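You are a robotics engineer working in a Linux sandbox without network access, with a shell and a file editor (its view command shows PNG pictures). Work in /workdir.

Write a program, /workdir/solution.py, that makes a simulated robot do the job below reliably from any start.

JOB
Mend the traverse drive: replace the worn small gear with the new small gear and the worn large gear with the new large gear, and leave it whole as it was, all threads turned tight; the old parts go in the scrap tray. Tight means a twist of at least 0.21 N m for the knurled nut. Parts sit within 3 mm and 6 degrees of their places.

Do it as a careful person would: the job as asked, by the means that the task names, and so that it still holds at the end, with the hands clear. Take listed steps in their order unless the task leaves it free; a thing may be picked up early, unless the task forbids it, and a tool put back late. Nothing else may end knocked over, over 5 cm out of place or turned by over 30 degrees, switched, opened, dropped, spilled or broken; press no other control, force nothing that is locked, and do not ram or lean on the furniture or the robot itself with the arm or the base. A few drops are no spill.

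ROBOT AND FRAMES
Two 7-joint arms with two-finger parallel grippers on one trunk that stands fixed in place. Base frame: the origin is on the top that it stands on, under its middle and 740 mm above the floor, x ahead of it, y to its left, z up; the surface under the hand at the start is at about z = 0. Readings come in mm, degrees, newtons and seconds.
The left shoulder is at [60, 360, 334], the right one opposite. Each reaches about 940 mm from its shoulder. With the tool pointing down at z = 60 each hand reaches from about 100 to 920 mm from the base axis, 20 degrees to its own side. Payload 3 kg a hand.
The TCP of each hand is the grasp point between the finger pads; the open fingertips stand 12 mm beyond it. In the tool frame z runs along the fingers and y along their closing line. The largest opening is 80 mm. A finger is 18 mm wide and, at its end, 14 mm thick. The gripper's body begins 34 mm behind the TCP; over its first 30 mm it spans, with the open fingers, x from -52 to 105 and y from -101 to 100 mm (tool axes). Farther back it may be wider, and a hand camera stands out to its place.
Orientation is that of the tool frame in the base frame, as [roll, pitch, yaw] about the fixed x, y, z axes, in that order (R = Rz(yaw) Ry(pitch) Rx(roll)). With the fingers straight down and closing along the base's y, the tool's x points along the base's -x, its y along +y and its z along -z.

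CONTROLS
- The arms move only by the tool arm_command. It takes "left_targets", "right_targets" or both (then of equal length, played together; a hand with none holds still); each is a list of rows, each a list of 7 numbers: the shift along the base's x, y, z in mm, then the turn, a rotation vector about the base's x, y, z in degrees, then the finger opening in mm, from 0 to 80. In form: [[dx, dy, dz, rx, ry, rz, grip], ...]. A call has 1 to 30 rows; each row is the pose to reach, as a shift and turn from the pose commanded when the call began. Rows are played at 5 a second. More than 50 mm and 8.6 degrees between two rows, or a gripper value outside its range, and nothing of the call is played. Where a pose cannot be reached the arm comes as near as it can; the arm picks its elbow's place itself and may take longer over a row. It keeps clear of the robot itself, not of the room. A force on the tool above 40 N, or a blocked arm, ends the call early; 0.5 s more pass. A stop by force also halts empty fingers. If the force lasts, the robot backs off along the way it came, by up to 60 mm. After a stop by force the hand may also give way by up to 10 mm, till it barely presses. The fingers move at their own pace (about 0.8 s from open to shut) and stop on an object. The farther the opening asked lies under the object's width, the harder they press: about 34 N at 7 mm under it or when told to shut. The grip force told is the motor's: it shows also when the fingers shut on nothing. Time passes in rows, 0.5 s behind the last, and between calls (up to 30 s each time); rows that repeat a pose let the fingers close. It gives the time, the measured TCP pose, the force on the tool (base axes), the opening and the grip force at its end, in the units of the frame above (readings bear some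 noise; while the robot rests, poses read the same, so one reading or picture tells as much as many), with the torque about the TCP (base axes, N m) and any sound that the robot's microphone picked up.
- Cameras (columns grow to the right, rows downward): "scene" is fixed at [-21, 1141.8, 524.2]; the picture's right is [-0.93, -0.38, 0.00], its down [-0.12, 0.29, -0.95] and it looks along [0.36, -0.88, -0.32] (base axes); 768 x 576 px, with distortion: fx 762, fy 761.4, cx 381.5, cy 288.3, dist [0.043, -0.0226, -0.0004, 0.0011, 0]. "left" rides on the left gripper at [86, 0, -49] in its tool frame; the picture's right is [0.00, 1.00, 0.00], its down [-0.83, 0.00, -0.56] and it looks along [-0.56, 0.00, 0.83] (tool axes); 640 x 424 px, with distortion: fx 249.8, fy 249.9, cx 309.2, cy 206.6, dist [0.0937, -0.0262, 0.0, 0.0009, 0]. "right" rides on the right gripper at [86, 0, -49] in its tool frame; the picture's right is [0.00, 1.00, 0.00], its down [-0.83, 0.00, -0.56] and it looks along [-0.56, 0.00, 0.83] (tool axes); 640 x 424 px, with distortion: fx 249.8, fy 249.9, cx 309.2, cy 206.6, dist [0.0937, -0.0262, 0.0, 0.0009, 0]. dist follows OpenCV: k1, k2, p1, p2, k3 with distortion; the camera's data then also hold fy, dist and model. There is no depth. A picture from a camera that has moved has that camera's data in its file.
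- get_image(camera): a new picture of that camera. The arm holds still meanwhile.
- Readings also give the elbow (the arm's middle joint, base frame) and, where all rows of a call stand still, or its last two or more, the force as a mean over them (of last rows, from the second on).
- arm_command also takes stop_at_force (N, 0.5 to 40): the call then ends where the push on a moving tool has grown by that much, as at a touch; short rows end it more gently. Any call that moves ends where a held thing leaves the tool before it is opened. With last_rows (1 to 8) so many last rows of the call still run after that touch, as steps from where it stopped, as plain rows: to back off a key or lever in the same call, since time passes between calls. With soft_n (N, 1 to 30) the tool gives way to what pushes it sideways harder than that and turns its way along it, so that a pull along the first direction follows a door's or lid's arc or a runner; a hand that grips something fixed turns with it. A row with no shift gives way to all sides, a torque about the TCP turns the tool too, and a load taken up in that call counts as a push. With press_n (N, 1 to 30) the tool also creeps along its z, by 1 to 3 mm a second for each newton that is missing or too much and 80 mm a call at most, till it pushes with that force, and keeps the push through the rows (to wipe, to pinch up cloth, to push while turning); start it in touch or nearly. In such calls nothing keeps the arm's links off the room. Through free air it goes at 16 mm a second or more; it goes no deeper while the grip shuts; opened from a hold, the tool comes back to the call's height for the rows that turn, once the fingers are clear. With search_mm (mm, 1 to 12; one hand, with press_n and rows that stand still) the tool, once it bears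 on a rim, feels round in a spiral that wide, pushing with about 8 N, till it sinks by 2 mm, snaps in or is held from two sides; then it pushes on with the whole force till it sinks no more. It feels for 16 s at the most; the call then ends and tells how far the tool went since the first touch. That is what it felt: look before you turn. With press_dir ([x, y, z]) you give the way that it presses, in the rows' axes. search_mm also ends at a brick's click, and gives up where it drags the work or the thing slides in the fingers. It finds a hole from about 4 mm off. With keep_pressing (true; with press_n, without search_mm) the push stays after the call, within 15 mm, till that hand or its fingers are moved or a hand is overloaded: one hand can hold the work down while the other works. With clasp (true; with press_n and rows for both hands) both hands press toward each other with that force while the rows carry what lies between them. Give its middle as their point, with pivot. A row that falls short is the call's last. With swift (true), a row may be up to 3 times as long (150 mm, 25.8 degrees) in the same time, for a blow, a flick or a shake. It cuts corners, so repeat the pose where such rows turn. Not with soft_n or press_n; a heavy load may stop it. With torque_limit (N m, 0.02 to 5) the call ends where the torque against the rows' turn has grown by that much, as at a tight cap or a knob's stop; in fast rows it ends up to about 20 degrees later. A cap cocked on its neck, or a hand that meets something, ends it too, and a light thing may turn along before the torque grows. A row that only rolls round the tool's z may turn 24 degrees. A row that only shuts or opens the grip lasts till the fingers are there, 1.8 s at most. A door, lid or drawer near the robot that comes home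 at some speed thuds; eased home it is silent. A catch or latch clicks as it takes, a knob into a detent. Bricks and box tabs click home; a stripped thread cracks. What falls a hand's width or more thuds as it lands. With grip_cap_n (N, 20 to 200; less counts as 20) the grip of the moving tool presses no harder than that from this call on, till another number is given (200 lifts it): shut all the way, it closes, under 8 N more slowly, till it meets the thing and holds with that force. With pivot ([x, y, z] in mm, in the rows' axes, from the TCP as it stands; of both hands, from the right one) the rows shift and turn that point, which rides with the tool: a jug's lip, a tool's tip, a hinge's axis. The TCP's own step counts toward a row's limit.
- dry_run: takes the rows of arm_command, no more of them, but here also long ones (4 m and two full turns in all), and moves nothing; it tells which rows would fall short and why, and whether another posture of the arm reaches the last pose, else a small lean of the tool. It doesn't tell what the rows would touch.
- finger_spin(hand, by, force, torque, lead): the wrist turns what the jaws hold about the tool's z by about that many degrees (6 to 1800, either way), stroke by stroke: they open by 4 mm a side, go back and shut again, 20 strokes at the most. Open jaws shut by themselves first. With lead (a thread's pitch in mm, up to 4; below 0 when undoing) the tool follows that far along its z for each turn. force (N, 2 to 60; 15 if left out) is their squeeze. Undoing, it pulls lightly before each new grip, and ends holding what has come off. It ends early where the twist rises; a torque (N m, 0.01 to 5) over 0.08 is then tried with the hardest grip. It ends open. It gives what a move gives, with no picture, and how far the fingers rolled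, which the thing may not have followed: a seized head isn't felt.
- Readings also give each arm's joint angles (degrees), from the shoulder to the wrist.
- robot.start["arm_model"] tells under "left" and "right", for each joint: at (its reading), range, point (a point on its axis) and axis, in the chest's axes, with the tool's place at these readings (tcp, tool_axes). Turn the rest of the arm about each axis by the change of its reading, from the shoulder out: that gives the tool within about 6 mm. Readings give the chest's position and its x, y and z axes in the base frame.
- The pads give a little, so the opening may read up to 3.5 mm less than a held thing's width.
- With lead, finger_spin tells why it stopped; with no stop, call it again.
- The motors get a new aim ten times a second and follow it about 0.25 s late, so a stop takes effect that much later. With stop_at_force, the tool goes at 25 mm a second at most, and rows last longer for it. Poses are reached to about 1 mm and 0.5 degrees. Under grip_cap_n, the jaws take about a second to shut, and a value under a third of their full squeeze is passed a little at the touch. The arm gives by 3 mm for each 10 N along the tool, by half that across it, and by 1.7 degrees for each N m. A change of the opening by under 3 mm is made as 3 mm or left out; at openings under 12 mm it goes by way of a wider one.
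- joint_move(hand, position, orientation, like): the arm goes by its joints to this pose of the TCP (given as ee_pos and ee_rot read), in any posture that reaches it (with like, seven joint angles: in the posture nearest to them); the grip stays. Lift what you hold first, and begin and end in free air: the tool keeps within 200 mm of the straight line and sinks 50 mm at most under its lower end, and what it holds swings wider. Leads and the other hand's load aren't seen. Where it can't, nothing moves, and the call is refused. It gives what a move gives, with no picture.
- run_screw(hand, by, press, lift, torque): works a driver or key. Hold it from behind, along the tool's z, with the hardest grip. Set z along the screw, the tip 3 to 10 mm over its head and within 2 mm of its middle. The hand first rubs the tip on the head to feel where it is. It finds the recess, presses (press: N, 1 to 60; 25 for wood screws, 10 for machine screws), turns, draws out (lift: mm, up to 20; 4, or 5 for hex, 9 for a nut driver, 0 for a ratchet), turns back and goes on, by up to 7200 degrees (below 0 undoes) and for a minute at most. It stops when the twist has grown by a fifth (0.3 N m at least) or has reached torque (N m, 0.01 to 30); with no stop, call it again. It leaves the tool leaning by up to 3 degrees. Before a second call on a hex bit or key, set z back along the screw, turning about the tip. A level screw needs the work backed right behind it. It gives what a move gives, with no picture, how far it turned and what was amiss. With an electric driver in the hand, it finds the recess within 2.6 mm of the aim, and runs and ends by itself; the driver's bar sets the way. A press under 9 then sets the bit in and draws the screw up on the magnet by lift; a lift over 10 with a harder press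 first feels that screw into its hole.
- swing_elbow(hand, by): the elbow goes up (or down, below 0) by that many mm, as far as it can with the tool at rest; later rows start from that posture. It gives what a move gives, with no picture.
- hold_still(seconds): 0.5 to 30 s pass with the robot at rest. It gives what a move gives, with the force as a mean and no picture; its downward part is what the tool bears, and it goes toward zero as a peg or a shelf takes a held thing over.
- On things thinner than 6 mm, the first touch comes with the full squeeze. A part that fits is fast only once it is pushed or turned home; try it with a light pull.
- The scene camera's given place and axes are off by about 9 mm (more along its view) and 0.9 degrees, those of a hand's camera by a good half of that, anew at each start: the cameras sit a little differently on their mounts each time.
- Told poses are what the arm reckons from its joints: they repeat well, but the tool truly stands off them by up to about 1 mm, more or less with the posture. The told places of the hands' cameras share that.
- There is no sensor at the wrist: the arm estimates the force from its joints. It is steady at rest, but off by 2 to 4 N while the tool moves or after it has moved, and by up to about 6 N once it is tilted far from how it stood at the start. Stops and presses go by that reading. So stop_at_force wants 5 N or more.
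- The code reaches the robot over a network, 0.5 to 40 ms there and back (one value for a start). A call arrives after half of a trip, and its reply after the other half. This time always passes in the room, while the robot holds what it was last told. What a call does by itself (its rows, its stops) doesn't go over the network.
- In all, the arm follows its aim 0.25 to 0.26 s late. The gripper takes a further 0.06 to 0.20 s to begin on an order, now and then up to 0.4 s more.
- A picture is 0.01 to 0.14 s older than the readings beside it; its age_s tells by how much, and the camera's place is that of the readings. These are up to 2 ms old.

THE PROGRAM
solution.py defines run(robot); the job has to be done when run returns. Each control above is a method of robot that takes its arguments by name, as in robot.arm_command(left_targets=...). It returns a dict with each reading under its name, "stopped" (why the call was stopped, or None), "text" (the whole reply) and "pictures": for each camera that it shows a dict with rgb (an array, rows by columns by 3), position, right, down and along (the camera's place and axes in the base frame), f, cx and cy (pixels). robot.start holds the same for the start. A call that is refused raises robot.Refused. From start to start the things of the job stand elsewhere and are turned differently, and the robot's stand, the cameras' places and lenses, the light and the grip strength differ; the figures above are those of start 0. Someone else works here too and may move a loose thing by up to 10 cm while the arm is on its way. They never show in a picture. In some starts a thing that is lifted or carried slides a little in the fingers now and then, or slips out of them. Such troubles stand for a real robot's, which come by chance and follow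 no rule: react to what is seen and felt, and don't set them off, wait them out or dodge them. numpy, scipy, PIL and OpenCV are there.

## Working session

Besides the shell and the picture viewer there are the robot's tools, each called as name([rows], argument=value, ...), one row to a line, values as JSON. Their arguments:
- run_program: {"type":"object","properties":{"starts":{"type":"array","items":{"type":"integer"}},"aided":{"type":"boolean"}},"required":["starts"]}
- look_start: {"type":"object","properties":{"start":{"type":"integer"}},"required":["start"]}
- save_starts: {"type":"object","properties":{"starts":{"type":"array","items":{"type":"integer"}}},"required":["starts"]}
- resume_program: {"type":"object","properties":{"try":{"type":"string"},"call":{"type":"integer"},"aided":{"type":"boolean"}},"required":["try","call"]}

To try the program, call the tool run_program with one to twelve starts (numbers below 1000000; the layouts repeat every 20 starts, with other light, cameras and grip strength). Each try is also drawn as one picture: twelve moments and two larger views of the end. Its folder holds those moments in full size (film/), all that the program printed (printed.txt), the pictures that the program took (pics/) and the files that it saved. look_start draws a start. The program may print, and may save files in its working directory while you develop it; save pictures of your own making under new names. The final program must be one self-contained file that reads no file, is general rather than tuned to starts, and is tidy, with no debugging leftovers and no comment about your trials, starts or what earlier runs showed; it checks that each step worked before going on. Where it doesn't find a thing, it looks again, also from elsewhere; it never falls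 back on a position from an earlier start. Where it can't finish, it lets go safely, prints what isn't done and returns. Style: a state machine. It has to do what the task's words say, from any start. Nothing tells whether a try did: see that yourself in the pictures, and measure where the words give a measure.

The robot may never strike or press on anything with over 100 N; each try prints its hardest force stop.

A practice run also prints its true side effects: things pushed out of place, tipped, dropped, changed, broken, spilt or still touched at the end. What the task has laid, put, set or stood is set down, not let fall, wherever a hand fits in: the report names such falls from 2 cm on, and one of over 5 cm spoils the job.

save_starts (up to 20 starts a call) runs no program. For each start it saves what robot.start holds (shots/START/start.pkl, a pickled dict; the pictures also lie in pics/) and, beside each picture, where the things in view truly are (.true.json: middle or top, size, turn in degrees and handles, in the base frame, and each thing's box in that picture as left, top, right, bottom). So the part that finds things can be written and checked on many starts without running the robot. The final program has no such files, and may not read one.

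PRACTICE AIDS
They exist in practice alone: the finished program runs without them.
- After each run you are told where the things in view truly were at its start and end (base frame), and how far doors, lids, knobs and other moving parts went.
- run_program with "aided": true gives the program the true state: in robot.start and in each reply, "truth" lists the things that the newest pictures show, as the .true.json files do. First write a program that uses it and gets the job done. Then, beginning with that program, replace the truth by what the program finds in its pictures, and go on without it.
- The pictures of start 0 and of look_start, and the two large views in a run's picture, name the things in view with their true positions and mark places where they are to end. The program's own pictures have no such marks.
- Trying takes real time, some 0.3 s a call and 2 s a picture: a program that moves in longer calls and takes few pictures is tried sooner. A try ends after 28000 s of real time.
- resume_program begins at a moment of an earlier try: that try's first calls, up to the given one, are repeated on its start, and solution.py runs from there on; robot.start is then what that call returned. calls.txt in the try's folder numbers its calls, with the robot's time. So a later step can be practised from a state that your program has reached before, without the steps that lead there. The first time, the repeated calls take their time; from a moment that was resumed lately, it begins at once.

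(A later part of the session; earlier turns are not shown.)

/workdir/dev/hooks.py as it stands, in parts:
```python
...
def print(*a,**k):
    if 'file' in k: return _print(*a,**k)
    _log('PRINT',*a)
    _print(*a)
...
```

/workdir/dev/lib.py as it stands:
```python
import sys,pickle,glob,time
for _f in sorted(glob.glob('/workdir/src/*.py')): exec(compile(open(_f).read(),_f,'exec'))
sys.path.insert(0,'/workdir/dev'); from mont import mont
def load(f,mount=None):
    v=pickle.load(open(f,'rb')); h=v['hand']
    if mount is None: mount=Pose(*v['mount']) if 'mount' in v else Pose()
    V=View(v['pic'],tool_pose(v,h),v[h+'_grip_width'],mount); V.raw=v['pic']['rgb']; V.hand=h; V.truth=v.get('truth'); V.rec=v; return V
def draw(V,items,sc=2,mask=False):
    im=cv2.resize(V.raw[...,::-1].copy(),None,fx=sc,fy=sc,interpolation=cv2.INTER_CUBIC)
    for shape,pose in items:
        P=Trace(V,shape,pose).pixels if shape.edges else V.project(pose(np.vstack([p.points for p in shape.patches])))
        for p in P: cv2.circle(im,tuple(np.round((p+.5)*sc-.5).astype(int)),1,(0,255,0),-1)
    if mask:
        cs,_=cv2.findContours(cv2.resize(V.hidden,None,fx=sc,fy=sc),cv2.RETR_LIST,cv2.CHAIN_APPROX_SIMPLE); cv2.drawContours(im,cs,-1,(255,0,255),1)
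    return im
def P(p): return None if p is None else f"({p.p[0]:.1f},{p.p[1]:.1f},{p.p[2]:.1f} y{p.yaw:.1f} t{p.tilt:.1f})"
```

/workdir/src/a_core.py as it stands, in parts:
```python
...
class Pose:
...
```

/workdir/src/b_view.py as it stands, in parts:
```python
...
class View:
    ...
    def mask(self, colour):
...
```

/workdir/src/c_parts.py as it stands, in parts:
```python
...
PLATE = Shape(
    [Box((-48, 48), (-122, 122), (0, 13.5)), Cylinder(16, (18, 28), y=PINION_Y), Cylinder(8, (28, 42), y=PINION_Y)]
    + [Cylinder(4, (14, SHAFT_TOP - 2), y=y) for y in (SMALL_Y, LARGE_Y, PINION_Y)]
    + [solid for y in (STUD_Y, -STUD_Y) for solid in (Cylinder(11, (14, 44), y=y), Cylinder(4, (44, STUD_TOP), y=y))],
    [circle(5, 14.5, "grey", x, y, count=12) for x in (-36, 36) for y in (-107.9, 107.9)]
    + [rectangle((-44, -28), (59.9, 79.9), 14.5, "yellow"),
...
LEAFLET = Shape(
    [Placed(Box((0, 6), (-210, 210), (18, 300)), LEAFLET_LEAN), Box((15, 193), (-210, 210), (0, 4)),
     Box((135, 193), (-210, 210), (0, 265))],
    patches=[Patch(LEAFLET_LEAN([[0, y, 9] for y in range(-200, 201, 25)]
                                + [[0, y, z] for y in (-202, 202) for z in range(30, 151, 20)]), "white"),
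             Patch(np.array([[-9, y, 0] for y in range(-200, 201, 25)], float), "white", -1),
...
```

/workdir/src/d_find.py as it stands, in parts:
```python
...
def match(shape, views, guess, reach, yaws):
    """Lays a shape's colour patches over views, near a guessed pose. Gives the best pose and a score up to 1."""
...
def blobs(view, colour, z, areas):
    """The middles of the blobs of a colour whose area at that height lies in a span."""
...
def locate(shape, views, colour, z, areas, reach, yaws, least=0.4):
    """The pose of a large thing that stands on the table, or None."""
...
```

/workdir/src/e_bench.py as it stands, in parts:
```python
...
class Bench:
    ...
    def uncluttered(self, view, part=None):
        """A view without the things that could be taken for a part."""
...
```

run_program(starts=[80,81,82,84,85,86,92,93,94,95,96,97], aided=true)

```text
start 80: the program ran to its end; ended at 1475 s after 585 calls; force stops 0; side effects: none; picture: runs/023_start80/film.png
truly, at the start (base frame, mm): brass pinion middle [270.0, 116.0, 30.0], turned -90.0 degrees; small gear middle [376.0, 230.0, 12.0], turned 133.0 degrees; large gear middle [364.0, 324.0, 24.0], turned 175.0 degrees; shaft bridge middle [270.0, 70.0, 57.0], turned -90.0 degrees; knurled nut middle [270.0, 164.0, 59.0], turned -90.0 degrees; knurled nut middle [270.0, -24.0, 59.0], turned -90.0 degrees; worn small gear middle [270.0, 82.0, 30.0], turned -90.0 degrees; worn large gear middle [270.0, 35.0, 30.0], turned -90.0 degrees; leaflet middle [619.0, -70.0, 133.0], turned -105.0 degrees; spares board middle [280.0, 330.0, 12.0], turned -103.0 degrees
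truly, at the end (base frame, mm): brass pinion middle [270.0, 116.0, 30.0], turned -75.0 degrees; small gear middle [270.0, 82.0, 30.0], turned 29.0 degrees; large gear middle [270.0, 36.0, 30.0], turned -170.0 degrees; shaft bridge middle [270.0, 70.0, 57.0], turned -90.0 degrees; knurled nut middle [270.0, 164.0, 60.0], turned 23.0 degrees; knurled nut middle [270.0, -24.0, 59.0], turned 50.0 degrees; worn small gear middle [321.0, -254.0, 16.0], turned -75.0 degrees; worn large gear middle [371.0, -254.0, 16.0], turned -121.0 degrees; scrap tray top [320.0, -270.0, 4.0], turned -90.0 degrees; dished disc middle [320.0, -997.0, 25.0], turned -90.0 degrees
Held up: no hand reaches drop.
Held up: FORCED drop of the new small gear.
Held up: the new small gear has tipped over.
Held up: the new small gear has tipped over.
Held up: no hand reaches drop.
The drive is mended.

start 81: the program ran to its end; ended at 1427 s after 529 calls; force stops 0; side effects: none; picture: runs/023_start81/film.png
truly, at the start (base frame, mm): small gear middle [342.0, 283.0, 12.0], turned -32.0 degrees; large gear middle [126.0, 193.0, 12.0], turned 8.0 degrees; shaft bridge middle [220.0, 70.0, 57.0], turned -90.0 degrees; knurled nut middle [220.0, 164.0, 59.0], turned -90.0 degrees; knurled nut middle [220.0, -24.0, 59.0], turned -90.0 degrees; worn small gear middle [220.0, 82.0, 30.0], turned -90.0 degrees; worn large gear middle [220.0, 35.0, 30.0], turned -90.0 degrees; leaflet middle [547.0, 34.0, 133.0], turned -99.0 degrees; spares board middle [349.0, 370.0, 12.0], turned -68.0 degrees
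truly, at the end (base frame, mm): small gear middle [220.0, 82.0, 30.0], turned -64.0 degrees; large gear middle [220.0, 35.0, 30.0], turned -13.0 degrees; shaft bridge middle [220.0, 71.0, 57.0], turned -90.0 degrees; knurled nut middle [220.0, 164.0, 60.0], turned 31.0 degrees; knurled nut middle [220.0, -24.0, 59.0], turned 98.0 degrees; worn small gear middle [297.0, -237.0, 16.0], turned -73.0 degrees; worn large gear middle [322.0, -287.0, 16.0], turned -124.0 degrees; scrap tray top [270.0, -270.0, 4.0], turned -90.0 degrees; dished disc middle [270.0, -997.0, 25.0], turned -90.0 degrees
Held up: no hand reaches drop.
Held up: FORCED drop of the new large gear.
Held up: the new large gear has tipped over.
Held up: no hand reaches drop.
The drive is mended.

start 82: the program ran to its end; ended at 1454 s after 578 calls; force stops 0; side effects: none; picture: runs/023_start82/film.png
truly, at the start (base frame, mm): small gear middle [357.0, -59.0, 12.0], turned -141.0 degrees; large gear middle [284.0, 199.0, 18.0], turned -172.0 degrees; shaft bridge middle [270.0, -30.0, 57.0], turned -90.0 degrees; knurled nut middle [270.0, 64.0, 59.0], turned -90.0 degrees; knurled nut middle [270.0, -124.0, 59.0], turned -90.0 degrees; worn small gear middle [270.0, -18.0, 30.0], turned -90.0 degrees; worn large gear middle [270.0, -65.0, 30.0], turned -90.0 degrees; scrap tray top [320.0, -370.0, 4.0], turned -90.0 degrees; leaflet middle [552.0, -92.0, 133.0], turned -93.0 degrees; scrap tray middle [320.0, -370.0, 18.0], turned -90.0 degrees; spares board middle [274.0, 285.0, 12.0], turned -115.0 degrees
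truly, at the end (base frame, mm): brass pinion middle [270.0, 16.0, 30.0], turned -76.0 degrees; small gear middle [270.0, -18.0, 30.0], turned -78.0 degrees; large gear middle [270.0, -64.0, 30.0], turned 23.0 degrees; shaft bridge middle [270.0, -30.0, 57.0], turned -90.0 degrees; knurled nut middle [270.0, 64.0, 60.0], turned 134.0 degrees; knurled nut middle [270.0, -124.0, 59.0], turned -109.0 degrees; worn small gear middle [372.0, -355.0, 16.0], turned -127.0 degrees; worn large gear middle [346.0, -403.0, 16.0], turned -81.0 degrees; scrap tray top [320.0, -370.0, 4.0], turned -90.0 degrees
Held up: FORCED drop of the nut at the pinion's end.
Held up: the right arm fell short.
Held up: the nut at the pinion's end has tipped over.
Held up: FORCED drop of the new large gear.
Held up: no hand reaches drop.
The drive is mended.

start 84: the program ran to its end; ended at 1498 s after 602 calls; force stops 0; side effects: none; picture: runs/023_start84/film.png
truly, at the start (base frame, mm): brass pinion middle [320.0, 66.0, 30.0], turned -90.0 degrees; small gear middle [249.0, 124.0, 12.0], turned -116.0 degrees; large gear middle [364.0, 432.0, 12.0], turned -37.0 degrees; shaft bridge middle [320.0, 20.0, 57.0], turned -90.0 degrees; knurled nut middle [320.0, 114.0, 59.0], turned -90.0 degrees; knurled nut middle [320.0, -74.0, 59.0], turned -90.0 degrees; worn small gear middle [320.0, 32.0, 30.0], turned -90.0 degrees; worn large gear middle [320.0, -15.0, 30.0], turned -90.0 degrees; leaflet middle [690.0, -2.0, 133.0], turned -94.0 degrees; spares board middle [280.0, 355.0, 12.0], turned -92.0 degrees; scrap tray middle [370.0, -320.0, 18.0], turned -90.0 degrees
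truly, at the end (base frame, mm): brass pinion middle [320.0, 66.0, 30.0], turned -88.0 degrees; small gear middle [320.0, 32.0, 30.0], turned -34.0 degrees; large gear middle [320.0, -14.0, 30.0], turned -39.0 degrees; shaft bridge middle [320.0, 21.0, 57.0], turned -90.0 degrees; knurled nut middle [320.0, 114.0, 60.0], turned -95.0 degrees; knurled nut middle [320.0, -74.0, 59.0], turned 51.0 degrees; worn small gear middle [423.0, -305.0, 16.0], turned -50.0 degrees; worn large gear middle [395.0, -353.0, 16.0], turned -97.0 degrees; scrap tray top [370.0, -320.0, 4.0], turned -90.0 degrees
Held up: FORCED drop of the new large gear.
Held up: FORCED drop of the nut at the pinion's end.
Held up: the nut at the pinion's end has tipped over.
Held up: FORCED drop of the nut at the far end.
Held up: the nut at the far end has tipped over.
The drive is mended.

start 85: the program ran to its end; ended at 75 s after 81 calls; force stops 0; side effects: none; picture: runs/023_start85/film.png
truly, at the start (base frame, mm): brass pinion middle [220.0, 66.0, 30.0], turned -90.0 degrees; small gear middle [261.0, 174.0, 12.0], turned -137.0 degrees; large gear middle [272.0, 287.0, 24.0], turned 81.0 degrees; shaft bridge middle [220.0, 20.0, 57.0], turned -90.0 degrees; knurled nut middle [220.0, 114.0, 59.0], turned -90.0 degrees; knurled nut middle [220.0, -74.0, 59.0], turned -90.0 degrees; worn small gear middle [220.0, 32.0, 30.0], turned -90.0 degrees; worn large gear middle [220.0, -15.0, 30.0], turned -90.0 degrees; scrap tray top [270.0, -320.0, 4.0], turned -90.0 degrees; leaflet middle [504.0, 36.0, 133.0], turned -82.0 degrees; spares board middle [252.0, 334.0, 12.0], turned -102.0 degrees
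truly, at the end (base frame, mm): brass pinion middle [220.0, 66.0, 30.0], turned -90.0 degrees; small gear middle [261.0, 174.0, 12.0], turned -137.0 degrees; large gear middle [272.0, 287.0, 24.0], turned 81.0 degrees; shaft bridge middle [220.0, 20.0, 57.0], turned -90.0 degrees; knurled nut middle [220.0, 114.0, 59.0], turned -90.0 degrees; knurled nut middle [220.0, -74.0, 59.0], turned -90.0 degrees; worn small gear middle [220.0, 32.0, 30.0], turned -90.0 degrees; worn large gear middle [220.0, -15.0, 30.0], turned -90.0 degrees; scrap tray top [270.0, -320.0, 4.0], turned -90.0 degrees
Held up: the right hand cannot look round the drive.
Held up: the right hand cannot look round the drive.
Held up: the right hand cannot look round the drive.
Held up: the right hand cannot look round the drive.
Held up: the right hand cannot look round the drive.
Held up: the right hand cannot look round the drive.
Held up: the right hand cannot look round the drive.
Held up: the right hand cannot look round the drive.
Held up: the right hand cannot look round the drive.
Held up: the right hand cannot look round the drive.
Held up: the right hand cannot look round the drive.
Not done: the nut at the far end is not taken off.
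Not done: the nut at the pinion's end is not taken off.
Not done: the bridge is not taken off.
Not done: the worn small gear is not in the scrap tray.
Not done: the worn large gear is not in the scrap tray.
Not done: the new small gear is not fitted.
Not done: the new large gear is not fitted.
Not done: the bridge is not fitted.
Not done: the nut at the pinion's end is not fitted.
Not done: the nut at the far end is not fitted.

start 86: the program ran to its end; ended at 720 s after 382 calls; force stops 0; side effects: none; picture: runs/023_start86/film.png
truly, at the start (base frame, mm): brass pinion middle [320.0, 16.0, 30.0], turned -90.0 degrees; large gear middle [462.0, 76.0, 12.0], turned 170.0 degrees; shaft bridge middle [320.0, -30.0, 57.0], turned -90.0 degrees; knurled nut middle [320.0, 64.0, 59.0], turned -90.0 degrees; knurled nut middle [320.0, -124.0, 59.0], turned -90.0 degrees; worn small gear middle [320.0, -18.0, 30.0], turned -90.0 degrees; worn large gear middle [320.0, -65.0, 30.0], turned -90.0 degrees; scrap tray top [370.0, -370.0, 4.0], turned -90.0 degrees; scrap tray middle [370.0, -370.0, 18.0], turned -90.0 degrees; leaflet middle [637.0, -76.0, 133.0], turned -93.0 degrees; spares board middle [370.0, 250.0, 12.0], turned -90.0 degrees
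truly, at the end (base frame, mm): brass pinion middle [320.0, 16.0, 30.0], turned -90.0 degrees; large gear middle [462.0, 76.0, 12.0], turned 170.0 degrees; shaft bridge middle [320.0, -30.0, 57.0], turned -90.0 degrees; knurled nut middle [320.0, 64.0, 59.0], turned -90.0 degrees; knurled nut middle [353.0, -113.0, 22.0], turned -78.0 degrees; worn small gear middle [320.0, -18.0, 30.0], turned -90.0 degrees; worn large gear middle [320.0, -65.0, 30.0], turned -90.0 degrees; scrap tray top [370.0, -370.0, 4.0], turned -90.0 degrees
Held up: FORCED drop of the nut at the far end.
Held up: the fingers met something on the way down to the nut at the far end.
Held up: the fingers met something on the way down to the nut at the far end.
Held up: the fingers met something on the way down to the nut at the far end.
Held up: the fingers met something on the way down to the nut at the far end.
Held up: the fingers met something on the way down to the nut at the far end.
Held up: the fingers met something on the way down to the nut at the far end.
Held up: the fingers met something on the way down to the nut at the far end.
Held up: the fingers met something on the way down to the nut at the far end.
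Held up: the fingers met something on the way down to the nut at the far end.
Held up: the fingers met something on the way down to the nut at the far end.
Not done: the nut at the far end is not taken off.
Not done: the nut at the pinion's end is not taken off.
Not done: the bridge is not taken off.
Not done: the worn small gear is not in the scrap tray.
Not done: the worn large gear is not in the scrap tray.
Not done: the new small gear is not fitted.
Not done: the new large gear is not fitted.
Not done: the bridge is not fitted.
Not done: the nut at the pinion's end is not fitted.
Not done: the nut at the far end is not fitted.

start 92: the program ran to its end; ended at 1581 s after 635 calls; force stops 0; side effects: none; picture: runs/023_start92/film.png
truly, at the start (base frame, mm): small gear middle [355.0, 77.0, 12.0], turned 88.0 degrees; large gear middle [236.0, 302.0, 24.0], turned -77.0 degrees; shaft bridge middle [270.0, 70.0, 57.0], turned -90.0 degrees; knurled nut middle [270.0, 164.0, 59.0], turned -90.0 degrees; knurled nut middle [270.0, -24.0, 59.0], turned -90.0 degrees; worn small gear middle [270.0, 82.0, 30.0], turned -90.0 degrees; worn large gear middle [270.0, 35.0, 30.0], turned -90.0 degrees; scrap tray top [320.0, -270.0, 4.0], turned -90.0 degrees; leaflet middle [676.0, 165.0, 133.0], turned -89.0 degrees; spares board middle [321.0, 309.0, 12.0], turned -95.0 degrees; scrap tray middle [320.0, -270.0, 18.0], turned -90.0 degrees
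truly, at the end (base frame, mm): worn small gear middle [373.0, -254.0, 16.0], turned -70.0 degrees; worn large gear middle [292.0, -240.0, 16.0], turned -88.0 degrees; scrap tray top [320.0, -270.0, 4.0], turned -90.0 degrees; dished disc middle [320.0, -997.0, 25.0], turned -90.0 degrees
Held up: FORCED drop of the nut at the pinion's end.
Held up: the nut at the pinion's end has tipped over.
Held up: no hand reaches drop.
Held up: the right arm fell short.
Held up: the right arm fell short.
Held up: the new large gear is held aslant and has to be taken anew.
Held up: FORCED drop of the new large gear.
The drive is mended.

start 93: the program ran to its end; ended at 1414 s after 510 calls; force stops 0; side effects: none; picture: runs/023_start93/film.png
truly, at the start (base frame, mm): brass pinion middle [270.0, 16.0, 30.0], turned -90.0 degrees; small gear middle [347.0, 96.0, 12.0], turned -44.0 degrees; large gear middle [436.0, 132.0, 12.0], turned -132.0 degrees; shaft bridge middle [270.0, -30.0, 57.0], turned -90.0 degrees; knurled nut middle [270.0, 64.0, 59.0], turned -90.0 degrees; knurled nut middle [270.0, -124.0, 59.0], turned -90.0 degrees; worn small gear middle [270.0, -18.0, 30.0], turned -90.0 degrees; worn large gear middle [270.0, -65.0, 30.0], turned -90.0 degrees; scrap tray top [320.0, -370.0, 4.0], turned -90.0 degrees; leaflet middle [538.0, -187.0, 133.0], turned -87.0 degrees; scrap tray middle [320.0, -370.0, 18.0], turned -90.0 degrees
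truly, at the end (base frame, mm): brass pinion middle [270.0, 16.0, 30.0], turned -89.0 degrees; small gear middle [270.0, -19.0, 30.0], turned -165.0 degrees; large gear middle [270.0, -65.0, 30.0], turned 23.0 degrees; shaft bridge middle [270.0, -31.0, 57.0], turned -90.0 degrees; knurled nut middle [270.0, -124.0, 59.0], turned -33.0 degrees; worn small gear middle [373.0, -386.0, 16.0], turned -53.0 degrees; worn large gear middle [346.0, -338.0, 16.0], turned -91.0 degrees; scrap tray top [320.0, -370.0, 4.0], turned -90.0 degrees
Held up: no hand reaches drop.
Held up: FORCED drop of the nut at the pinion's end.
Held up: the nut at the pinion's end is held aslant and has to be taken anew.
Held up: no hand reaches drop.
The drive is mended.

start 94: the program ran to its end; ended at 1402 s after 532 calls; force stops 0; side effects: none; picture: runs/023_start94/film.png
truly, at the start (base frame, mm): brass pinion middle [320.0, 66.0, 30.0], turned -90.0 degrees; small gear middle [477.0, 194.0, 12.0], turned 111.0 degrees; large gear middle [378.0, 184.0, 12.0], turned 40.0 degrees; shaft bridge middle [320.0, 20.0, 57.0], turned -90.0 degrees; knurled nut middle [320.0, 114.0, 59.0], turned -90.0 degrees; knurled nut middle [320.0, -74.0, 59.0], turned -90.0 degrees; worn small gear middle [320.0, 32.0, 30.0], turned -90.0 degrees; worn large gear middle [320.0, -15.0, 30.0], turned -90.0 degrees; scrap tray top [370.0, -320.0, 4.0], turned -90.0 degrees; leaflet middle [624.0, 25.0, 133.0], turned -91.0 degrees; spares board middle [370.0, 300.0, 12.0], turned -90.0 degrees; scrap tray middle [370.0, -320.0, 18.0], turned -90.0 degrees
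truly, at the end (base frame, mm): brass pinion middle [320.0, 66.0, 30.0], turned -86.0 degrees; small gear middle [320.0, 32.0, 30.0], turned 65.0 degrees; large gear middle [320.0, -15.0, 30.0], turned 70.0 degrees; shaft bridge middle [320.0, 19.0, 57.0], turned -90.0 degrees; knurled nut middle [320.0, 114.0, 60.0], turned 119.0 degrees; knurled nut middle [320.0, -74.0, 60.0], turned 110.0 degrees; worn small gear middle [331.0, -288.0, 16.0], turned 11.0 degrees; worn large gear middle [409.0, -289.0, 16.0], turned -87.0 degrees; scrap tray top [370.0, -320.0, 4.0], turned -90.0 degrees
Held up: FORCED drop of the nut at the far end.
Held up: FORCED drop of the worn small gear.
Held up: no hand reaches drop.
The drive is mended.

start 95: the program ran to its end; ended at 1506 s after 603 calls; force stops 0; side effects: none; picture: runs/023_start95/film.png
truly, at the start (base frame, mm): brass pinion middle [270.0, 66.0, 30.0], turned -90.0 degrees; small gear middle [256.0, 316.0, 24.0], turned 121.0 degrees; large gear middle [178.0, 121.0, 12.0], turned 42.0 degrees; shaft bridge middle [270.0, 20.0, 57.0], turned -90.0 degrees; knurled nut middle [270.0, 114.0, 59.0], turned -90.0 degrees; knurled nut middle [270.0, -74.0, 59.0], turned -90.0 degrees; worn small gear middle [270.0, 32.0, 30.0], turned -90.0 degrees; worn large gear middle [270.0, -14.0, 30.0], turned -90.0 degrees; leaflet middle [662.0, 71.0, 133.0], turned -92.0 degrees; spares board middle [304.0, 287.0, 12.0], turned -69.0 degrees; scrap tray middle [320.0, -320.0, 18.0], turned -90.0 degrees
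truly, at the end (base frame, mm): brass pinion middle [270.0, 66.0, 30.0], turned -95.0 degrees; small gear middle [270.0, 32.0, 30.0], turned 168.0 degrees; large gear middle [270.0, -15.0, 30.0], turned -107.0 degrees; shaft bridge middle [270.0, 20.0, 57.0], turned -90.0 degrees; knurled nut middle [270.0, 114.0, 60.0], turned 46.0 degrees; knurled nut middle [270.0, -74.0, 59.0], turned -60.0 degrees; worn small gear middle [274.0, -285.0, 16.0], turned -119.0 degrees; worn large gear middle [373.0, -336.0, 16.0], turned -121.0 degrees; scrap tray top [320.0, -320.0, 4.0], turned -90.0 degrees
Held up: no hand reaches drop.
Held up: FORCED drop of the worn small gear.
Held up: the new small gear is held aslant and has to be taken anew.
Held up: FORCED drop of the nut at the far end.
Held up: the nut at the far end has tipped over.
The drive is mended.

start 96: the program ran to its end; ended at 1046 s after 492 calls; force stops 0; side effects: none; picture: runs/023_start96/film.png
truly, at the start (base frame, mm): small gear middle [460.0, 116.0, 12.0], turned -146.0 degrees; large gear middle [397.0, 454.0, 18.0], turned -105.0 degrees; shaft bridge middle [320.0, 70.0, 57.0], turned -90.0 degrees; knurled nut middle [320.0, 164.0, 59.0], turned -90.0 degrees; knurled nut middle [320.0, -24.0, 59.0], turned -90.0 degrees; worn small gear middle [320.0, 82.0, 30.0], turned -90.0 degrees; worn large gear middle [320.0, 36.0, 30.0], turned -90.0 degrees; scrap tray top [370.0, -270.0, 4.0], turned -90.0 degrees; leaflet middle [667.0, 32.0, 133.0], turned -70.0 degrees; spares board middle [405.0, 380.0, 12.0], turned -82.0 degrees; scrap tray middle [370.0, -270.0, 18.0], turned -90.0 degrees
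truly, at the end (base frame, mm): brass pinion middle [320.0, 116.0, 30.0], turned -90.0 degrees; small gear middle [460.0, 119.0, 12.0], turned -144.0 degrees; large gear middle [397.0, 454.0, 18.0], turned -105.0 degrees; shaft bridge middle [220.0, 40.0, 13.0], turned -91.0 degrees; knurled nut middle [420.0, -20.0, 8.0], turned -48.0 degrees; knurled nut middle [469.0, 42.0, 8.0], turned -49.0 degrees; worn small gear middle [409.0, -238.0, 16.0], turned -71.0 degrees; worn large gear middle [554.0, -164.0, 28.0], turned -149.0 degrees; scrap tray top [370.0, -270.0, 4.0], turned -90.0 degrees
Held up: the nut at the far end slipped out of the fingers.
Held up: the nut at the far end has tipped over.
Held up: FORCED drop of the nut at the pinion's end.
Held up: FORCED drop of the worn large gear.
Held up: no hand reaches the worn large gear.
Held up: no hand reaches the worn large gear.
Held up: no hand reaches the worn large gear.
Held up: no hand reaches the worn large gear.
Held up: no hand reaches the worn large gear.
Held up: no hand reaches the worn large gear.
Held up: no hand reaches the worn large gear.
Held up: no hand reaches the worn large gear.
Held up: no hand reaches the worn large gear.
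Held up: no hand reaches the worn large gear.
Not done: the worn large gear is not in the scrap tray.
Not done: the new small gear is not fitted.
Not done: the new large gear is not fitted.
Not done: the bridge is not fitted.
Not done: the nut at the pinion's end is not fitted.
Not done: the nut at the far end is not fitted.

start 97: the program ran to its end; ended at 1311 s after 481 calls; force stops 0; side effects: none; picture: runs/023_start97/film.png
truly, at the start (base frame, mm): brass pinion middle [270.0, -34.0, 30.0], turned -90.0 degrees; small gear middle [186.0, 19.0, 12.0], turned 157.0 degrees; large gear middle [176.0, 181.0, 12.0], turned -92.0 degrees; shaft bridge middle [270.0, -80.0, 57.0], turned -90.0 degrees; knurled nut middle [270.0, 14.0, 59.0], turned -90.0 degrees; knurled nut middle [270.0, -174.0, 59.0], turned -90.0 degrees; worn small gear middle [270.0, -68.0, 30.0], turned -90.0 degrees; worn large gear middle [270.0, -115.0, 30.0], turned -90.0 degrees; scrap tray top [320.0, -420.0, 4.0], turned -90.0 degrees; leaflet middle [640.0, 37.0, 133.0], turned -83.0 degrees; scrap tray middle [320.0, -420.0, 18.0], turned -90.0 degrees
truly, at the end (base frame, mm): brass pinion middle [270.0, -34.0, 30.0], turned -106.0 degrees; small gear middle [270.0, -68.0, 30.0], turned -99.0 degrees; large gear middle [270.0, -114.0, 30.0], turned -81.0 degrees; shaft bridge middle [270.0, -80.0, 57.0], turned -90.0 degrees; knurled nut middle [270.0, 14.0, 60.0], turned 9.0 degrees; knurled nut middle [270.0, -174.0, 59.0], turned -145.0 degrees; worn small gear middle [371.0, -437.0, 16.0], turned -62.0 degrees; worn large gear middle [360.0, -388.0, 16.0], turned -67.0 degrees; scrap tray top [320.0, -420.0, 4.0], turned -90.0 degrees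; scrap tray middle [320.0, -420.0, 18.0], turned -90.0 degrees
Held up: no hand reaches drop.
Held up: FORCED drop of the worn small gear.
Held up: no hand reaches drop.
The drive is mended.
```

```bash
cd /workdir && cp -r src old/src_023 && head -40 runs/023_start85/log.txt | cut -c1-260
```

```text
[0 c0] STATE SURVEY nut at the far end
[2 c1]    arm_co l 3  (582.3,309.6,335.5 h180.1 t0.0) F [-1.2, 0.9, -0.1] w 80.1 q [4, -4, 0, 122, 0, 61, 5]
[4 c2]    arm_co l 9  (409.8,399.7,334.6 h180.1 t0.0) F [-0.2, 1.3, 1.4] w 80.1 q [0, -35, -5, 152, -3, 63, -3]
[7 c3]    arm_co l 12  (230.2,700.1,335.1 h199.9 t0.2) F [-0.2, -0.8, 1.1] w 80.1 q [-25, -36, -34, 146, -21, 66, -25]
[9 c4]    swing_ l 0 {'by': 200} (230.4,700.1,335.2 h199.9 t0.2) F [-1.6, 0.3, 0.1] w 80.1 q [-43, -31, -18, 147, -10, 63, -34] left hand out of reach, approached as far as the arm can: row 1
[12 c5]    arm_co r 12  (409.5,-399.7,334.9 h180.0 t0.1) F [-0.6, 2.0, 2.4] w 80.1 q [0, -35, -5, 152, -3, 63, -3]
[14 c6]    arm_co r 11  (229.7,-700.2,335.0 h160.0 t0.1) F [-1.2, 0.0, 0.7] w 80.1 q [-25, -36, -34, 146, -21, 65, -25]
[15 c7]    swing_ r 0 {'by': 200} (230.3,-700.2,335.4 h160.0 t0.2) F [-2.2, -1.5, 1.6] w 80.1 q [-40, -32, -21, 147, -12, 63, -32] right hand out of reach, approached as far as the arm can: row 1
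[18 c8]    arm_co l 11  (410.1,399.8,334.9 h179.7 t0.3) F [-1.9, 1.6, 1.8] w 80.1 q [-18, -36, 11, 151, 7, 64, -12]
[20 c9]    arm_co l 5  (379.8,330.0,305.7 h180.2 t29.7) F [-0.1, 0.6, 1.4] w 80.1 q [-16, -19, 19, 140, 6, 88, -1]
[20 c10]   view 1
[22 c11]    arm_co l 9  (379.8,60.3,304.4 h180.2 t30.1) F [-0.1, 0.5, 1.7] w 80.1 q [-3, -3, 38, 124, 18, 84, 28]
[22 c12]   view 2
[24 c13]    arm_co l 6  (430.1,130.0,305.1 h179.7 t0.1) F [-1.1, 1.0, 1.1] w 80.1 q [-6, -21, 37, 141, 15, 57, 19]
[24 c14]   view 3
[27 c15]    arm_co l 11  (410.0,400.0,335.1 h180.1 t0.2) F [-0.5, 0.6, 0.3] w 80.1 q [-16, -36, 9, 152, 6, 63, -11]
[29 c16]    arm_co l 11  (229.5,699.7,334.7 h199.9 t0.2) F [0.4, 0.2, 0.3] w 80.1 q [-41, -31, -20, 147, -11, 63, -33]
[30 c17]    swing_ l 0 {'by': 200} (229.9,699.6,334.9 h199.9 t0.1) F [0.2, 0.5, 0.6] w 80.1 q [-58, -29, -4, 147, -2, 62, -41] left hand out of reach, approached as far as the arm can: row 1
[33 c18]    arm_co r 11  (409.5,-399.4,334.5 h180.2 t0.3) F [-1.9, -2.3, 2.0] w 80.1 q [-15, -35, 8, 151, 5, 63, -11]
[35 c19]    arm_co r 6  (380.5,-240.7,305.6 h180.0 t30.0) F [-1.2, -1.8, 1.5] w 80.1 q [-7, -16, 21, 137, 11, 88, 8]
[35 c20]   view 4
[37 c21]    arm_co r 6  (430.0,-179.7,304.5 h179.8 t0.2) F [-1.0, -1.0, 2.5] w 80.1 q [-5, -25, 30, 145, 14, 57, 14]
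[37 c22]   view 5
[37 c22]   fit v1 2 (266.4,-325.0,0.0 h0.0 t0.0) -> (264.5,-327.3,0.0 h0.3 t0.0) d [-1.91, -2.3, 0.0] r [0.0, 0.0, 0.3] s 0.35
[37 c22]   bench (801.9,570.4,0.0 h-64.4 t0.0) (264.5,-327.3,0.0 h0.3 t0.0) (256.9,327.4,0.0 h167.8 t0.0) (411.9,22.4,0.0 h8.3 t0.0) None None [([0.0, 0.0, 0.0], None), ([0.0, 0.0, 0.0], None)]
[37 c22] STATE CALIBRATE nut at the far end
[37 c23]   dry short right hand would fall short: row 4, 5, 6, 7, 8, 9 (row 4: the arm is stretched; short by 54.0 mm and 1.0 degrees; no clear posture reaches the last pose from he
[37 c24]   dry short right hand would fall short: row 5, 6, 7, 8, 9 (row 5: the arm is stretched; short by 134.0 mm and 2.0 degrees; no clear posture reaches the last pose from here
[37 c25]   dry short right hand would fall short: row 4, 5, 6, 7, 8, 9 (row 4: the arm is stretched; short by 34.0 mm and 3.0 degrees; no clear posture reaches the last pose from he
[37 c26]   dry short right hand would fall short: row 4, 5, 6, 7, 8, 9 (row 4: the arm is stretched; short by 22.0 mm and 5.0 degrees; no clear posture reaches the last pose from he
[37 c26] PRINT Held up: the right hand cannot look round the drive.
[37 c26] STATE RECOVER nut at the far end
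[44 c27]    hold_s r 0 {'seconds': 1.0} (430.0,-179.9,304.5 h179.8 t0.2) F [-0.9, -1.0, 2.6] w 80.1 q [-5, -25, 29, 145, 14, 57, 14]
[44 c27] STATE CALIBRATE nut at the far end
[44 c28]   dry short right hand would fall short: row 4, 5, 6, 7, 8, 9 (row 4: the arm is stretched; short by 53.0 mm and 1.0 degrees; no clear posture reaches the last pose from he
[44 c29]   dry short right hand would fall short: row 5, 6, 7, 8, 9 (row 5: the arm is stretched; short by 134.0 mm and 2.0 degrees; no clear posture reaches the last pose from here
[44 c30]   dry short right hand would fall short: row 4, 5, 6, 7, 8, 9 (row 4: the arm is stretched; short by 34.0 mm and 3.0 degrees; no clear posture reaches the last pose from he
[44 c31]   dry short right hand would fall short: row 4, 5, 6, 7, 8, 9 (row 4: the arm is stretched; short by 22.0 mm and 5.0 degrees; no clear posture reaches the last pose from he
[44 c31] PRINT Held up: the right hand cannot look round the drive.
[44 c31] STATE RECOVER nut at the far end
```

```bash
cd /workdir && grep -n "FORCED DROP" -A48 runs/023_start86/log.txt | grep -v "dry short" | cut -c1-230
```

```text
112:[306 c87] FORCED DROP nut at the far end tilt 0 over True
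113-[306 c87] PRINT Held up: FORCED drop of the nut at the far end.
114-[306 c87] STATE RECOVER nut at the far end
115-[307 c88]    hold_s l 0 {'seconds': 1.0} (353.1,-112.8,104.3 h89.8 t0.1) F [0.7, 0.6, -1.6] w 22.0 q [62, 22, -4, 125, 3, 31, -34]
116-[309 c89]    arm_co l 1  (353.1,-112.8,104.3 h89.8 t0.1) F [0.7, 0.7, -1.6] w 45.0 q [62, 22, -4, 125, 3, 31, -34]
117-[309 c90]    arm_co l 1  (353.1,-112.8,104.3 h89.8 t0.1) F [0.6, 0.6, -1.6] w 45.0 q [62, 22, -4, 125, 3, 31, -34]
118-[309 c91] STATE FIND nut at the far end
119-[310 c92]    arm_co l 1  (353.1,-112.7,104.3 h89.8 t0.1) F [0.7, 0.6, -1.7] w 60.1 q [62, 22, -4, 125, 3, 31, -34]
120-[312 c94]    arm_co l 3  (352.9,-115.6,106.8 h90.2 t10.0) F [1.2, 1.4, -3.3] w 60.1 q [66, 25, -6, 118, -3, 44, -27]
121-[312 c95]   view 17
122-[312 c95]   outline [17] (354.3,-116.6,9.0 h0.3 t8.5) tilt 8 dir 152 s 1.01
123-[312 c95]   part (354.3,-116.6,9.0 h0.3 t8.5)
124-[312 c95] STATE SIZE_UP nut at the far end
125-[313 c97]    arm_co l 2  (352.9,-126.5,102.3 h90.3 t10.2) F [1.6, 4.5, -2.7] w 60.1 q [66, 27, -6, 116, -2, 45, -27]
126-[313 c98]   view 18
127-[313 c98]   outline [18] (354.3,-116.2,11.3 h0.5 t11.5) tilt 11 dir 123 s 1.02
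128-[318 c100]    arm_co l 18  (343.6,-109.1,105.5 h-30.3 t9.9) F [-0.2, 4.9, -2.6] w 60.1 q [45, 20, 12, 132, -25, 20, -130]
129-[318 c101]   view 19
130-[318 c101]   outline [18, 19] (351.6,-112.4,14.1 h0.3 t8.5) tilt 8 dir -28 s 1.02
131-[321 c103]    arm_co l 10  (368.9,-104.4,106.5 h29.9 t10.1) F [2.3, 0.7, -2.7] w 60.1 q [40, 23, 14, 124, 7, 34, -103]
132-[321 c104]   view 20
133-[321 c104]   outline [18, 19, 20] (352.5,-112.4,14.0 h0.1 t4.9) tilt 5 dir -27 s 1.01
134-[321 c104]   best v18 (352.5,-112.4,14.0 h0.0 t0.0) d [0.46, -0.42, -0.55] r [0.6, 0.7, 0.0] s 0.92
135-[321 c104]   part (353.0,-112.8,13.5 h0.0 t0.9)
136-[321 c104] STATE PICK_UP nut at the far end
137-[323 c105]    arm_co l 1  (368.9,-104.4,106.6 h29.8 t10.1) F [2.3, 0.8, -2.8] w 45.0 q [40, 23, 14, 124, 7, 34, -103]
138-[328 c107]    arm_co l 22  (353.9,-113.0,75.9 h164.9 t15.7) F [2.0, 1.5, -1.8] w 45.0 q [67, 30, -11, 114, 21, 49, 25]
139-[328 c108]   view 21
140-[328 c108]   fit v21 4 (353.0,-112.8,13.5 h0.0 t0.0) -> (353.0,-113.0,13.6 h0.0 t0.0) d [0.0, -0.15, 0.12] r [0.0, 0.0, 0.0] s 0.58
141-[329 c109]    arm_co l 2  (352.9,-113.3,76.2 h165.2 t15.0) F [3.5, 0.2, -3.6] w 45.0 q [67, 30, -11, 115, 21, 47, 25]
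142-[330 c110]    arm_co l 2  (352.9,-113.2,76.0 h165.3 t15.0) F [3.4, 0.1, -3.5] w 45.0 q [67, 30, -11, 115, 21, 47, 25]
143-[331 c111]    arm_co l 2  (352.8,-112.8,75.2 h164.8 t14.9) F [1.7, 0.6, -2.8] w 45.0 q [67, 30, -11, 115, 21, 47, 25]
144-[333 c112]    arm_co l 18 {'stop_at_force': 8} (352.5,-113.8,61.8 h164.7 t15.0) F [0.7, 0.9, -1.5] w 45.0 q [67, 32, -11, 115, 22, 46, 24] stopped in row 8 (left hand): the force on the tool changed by as much as was asked; th
145-[334 c113]    arm_co l 13 {'stop_at_force': 8} (352.6,-113.9,61.8 h164.8 t15.0) F [1.2, 0.8, -1.7] w 45.0 q [67, 32, -10, 115, 21, 46, 24] stopped in row 3 (left hand): the force on the tool changed by as much as was asked; th
146-[334 c113] PRINT Held up: the fingers met something on the way down to the nut at the far end.
147-[334 c113] STATE RECOVER nut at the far end
148-[336 c114]    hold_s l 0 {'seconds': 1.0} (353.1,-112.8,61.8 h164.8 t14.9) F [2.1, -0.3, -3.5] w 45.0 q [67, 32, -11, 115, 21, 46, 24]
149-[338 c116]    arm_co l 8  (352.8,-112.9,99.5 h164.8 t14.9) F [2.1, 2.0, -5.2] w 45.0 q [67, 27, -11, 116, 19, 50, 26]
150-[338 c116] STATE FIND nut at the far end
151-[339 c117]    arm_co l 1  (352.8,-112.9,99.4 h164.8 t14.9) F [2.2, 2.0, -5.3] w 60.1 q [67, 27, -11, 116, 19, 50, 26]
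152-[342 c119]    arm_co l 10  (354.7,-115.8,120.0 h120.1 t10.4) F [1.6, 1.7, -3.3] w 60.1 q [66, 24, -7, 116, 3, 49, -4]
153-[342 c120]   view 22
154-[342 c120]   outline [22] (355.0,-115.5,22.6 h86.6 t16.1) tilt 164 dir -47 s 1.01
155-[342 c120]   part (355.0,-115.5,22.6 h86.6 t16.1)
156-[342 c120] STATE SIZE_UP nut at the far end
157-[344 c122]    arm_co l 4  (362.6,-126.9,95.6 h120.2 t9.6) F [1.4, 1.7, -3.0] w 60.1 q [66, 29, -8, 114, 5, 46, -5]
158-[344 c123]   view 23
159-[344 c123]   outline [23] (352.9,-112.1,30.6 h79.9 t17.9) tilt 162 dir -51 s 1.02
160-[349 c125]    arm_co l 20  (344.3,-114.8,103.4 h-0.1 t10.4) F [0.7, 0.8, -2.6] w 60.1 q [53, 21, 5, 129, -25, 26, -98]
```

```bash
cd /workdir && cat > /tmp/v.py <<'E'
exec(open('/workdir/dev/lib.py').read())
d='/workdir/runs/023_start85'
Vs=[load(f'{d}/v{n:03d}.pkl') for n in range(1,6)]
b=Bench(); b.overviews=Vs; b.leaflet=locate(LEAFLET, Vs, "white", 30, (8e3, 3e5), 220, range(-45, 46, 6))
U=[b.uncluttered(v) for v in Vs]
for v in U: print([p.round() for p in blobs(v,'teal',14,(3e3,3e4))],[p.round() for p in blobs(v,'teal',14,(3e2,3e5))])
for g in ([220,20,0],[760,540,0]): print(*(lambda r:(P(r[0]),r[1]))(match(PLATE,U,Pose(g),45,range(0,360,10))))
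ims=[]
for v in U:
    im=v.raw[...,::-1].copy(); im[v.mask('teal')>0]=(255,0,255); im[v.hidden>0]//=2; ims.append(im)
ims.append(Vs[1].raw[...,::-1])
cv2.imwrite('/tmp/o.png',np.vstack([np.hstack(ims[:3]),np.hstack(ims[3:])]))
E
python /tmp/v.py
```

```text
[array([188.,   4.,  14.]), array([247.,  51.,  14.])] [array([188.,   4.,  14.]), array([247.,  51.,  14.])]
[array([254.,  25.,  14.])] [array([186.,  -3.,  14.]), array([186., 122.,  14.]), array([254.,  25.,  14.])]
[array([776., 611.,  14.])] [array([776., 611.,  14.])]
[array([226.,   9.,  14.])] [array([173., 126.,  14.]), array([226.,   9.,  14.])]
[] [array([ 778., -483.,   14.])]
(221.7,25.5,0.0 y-2.2 t0.0) 0.552460407239819
(800.5,568.4,0.0 y-65.6 t0.0) 0.5808189655172413
```

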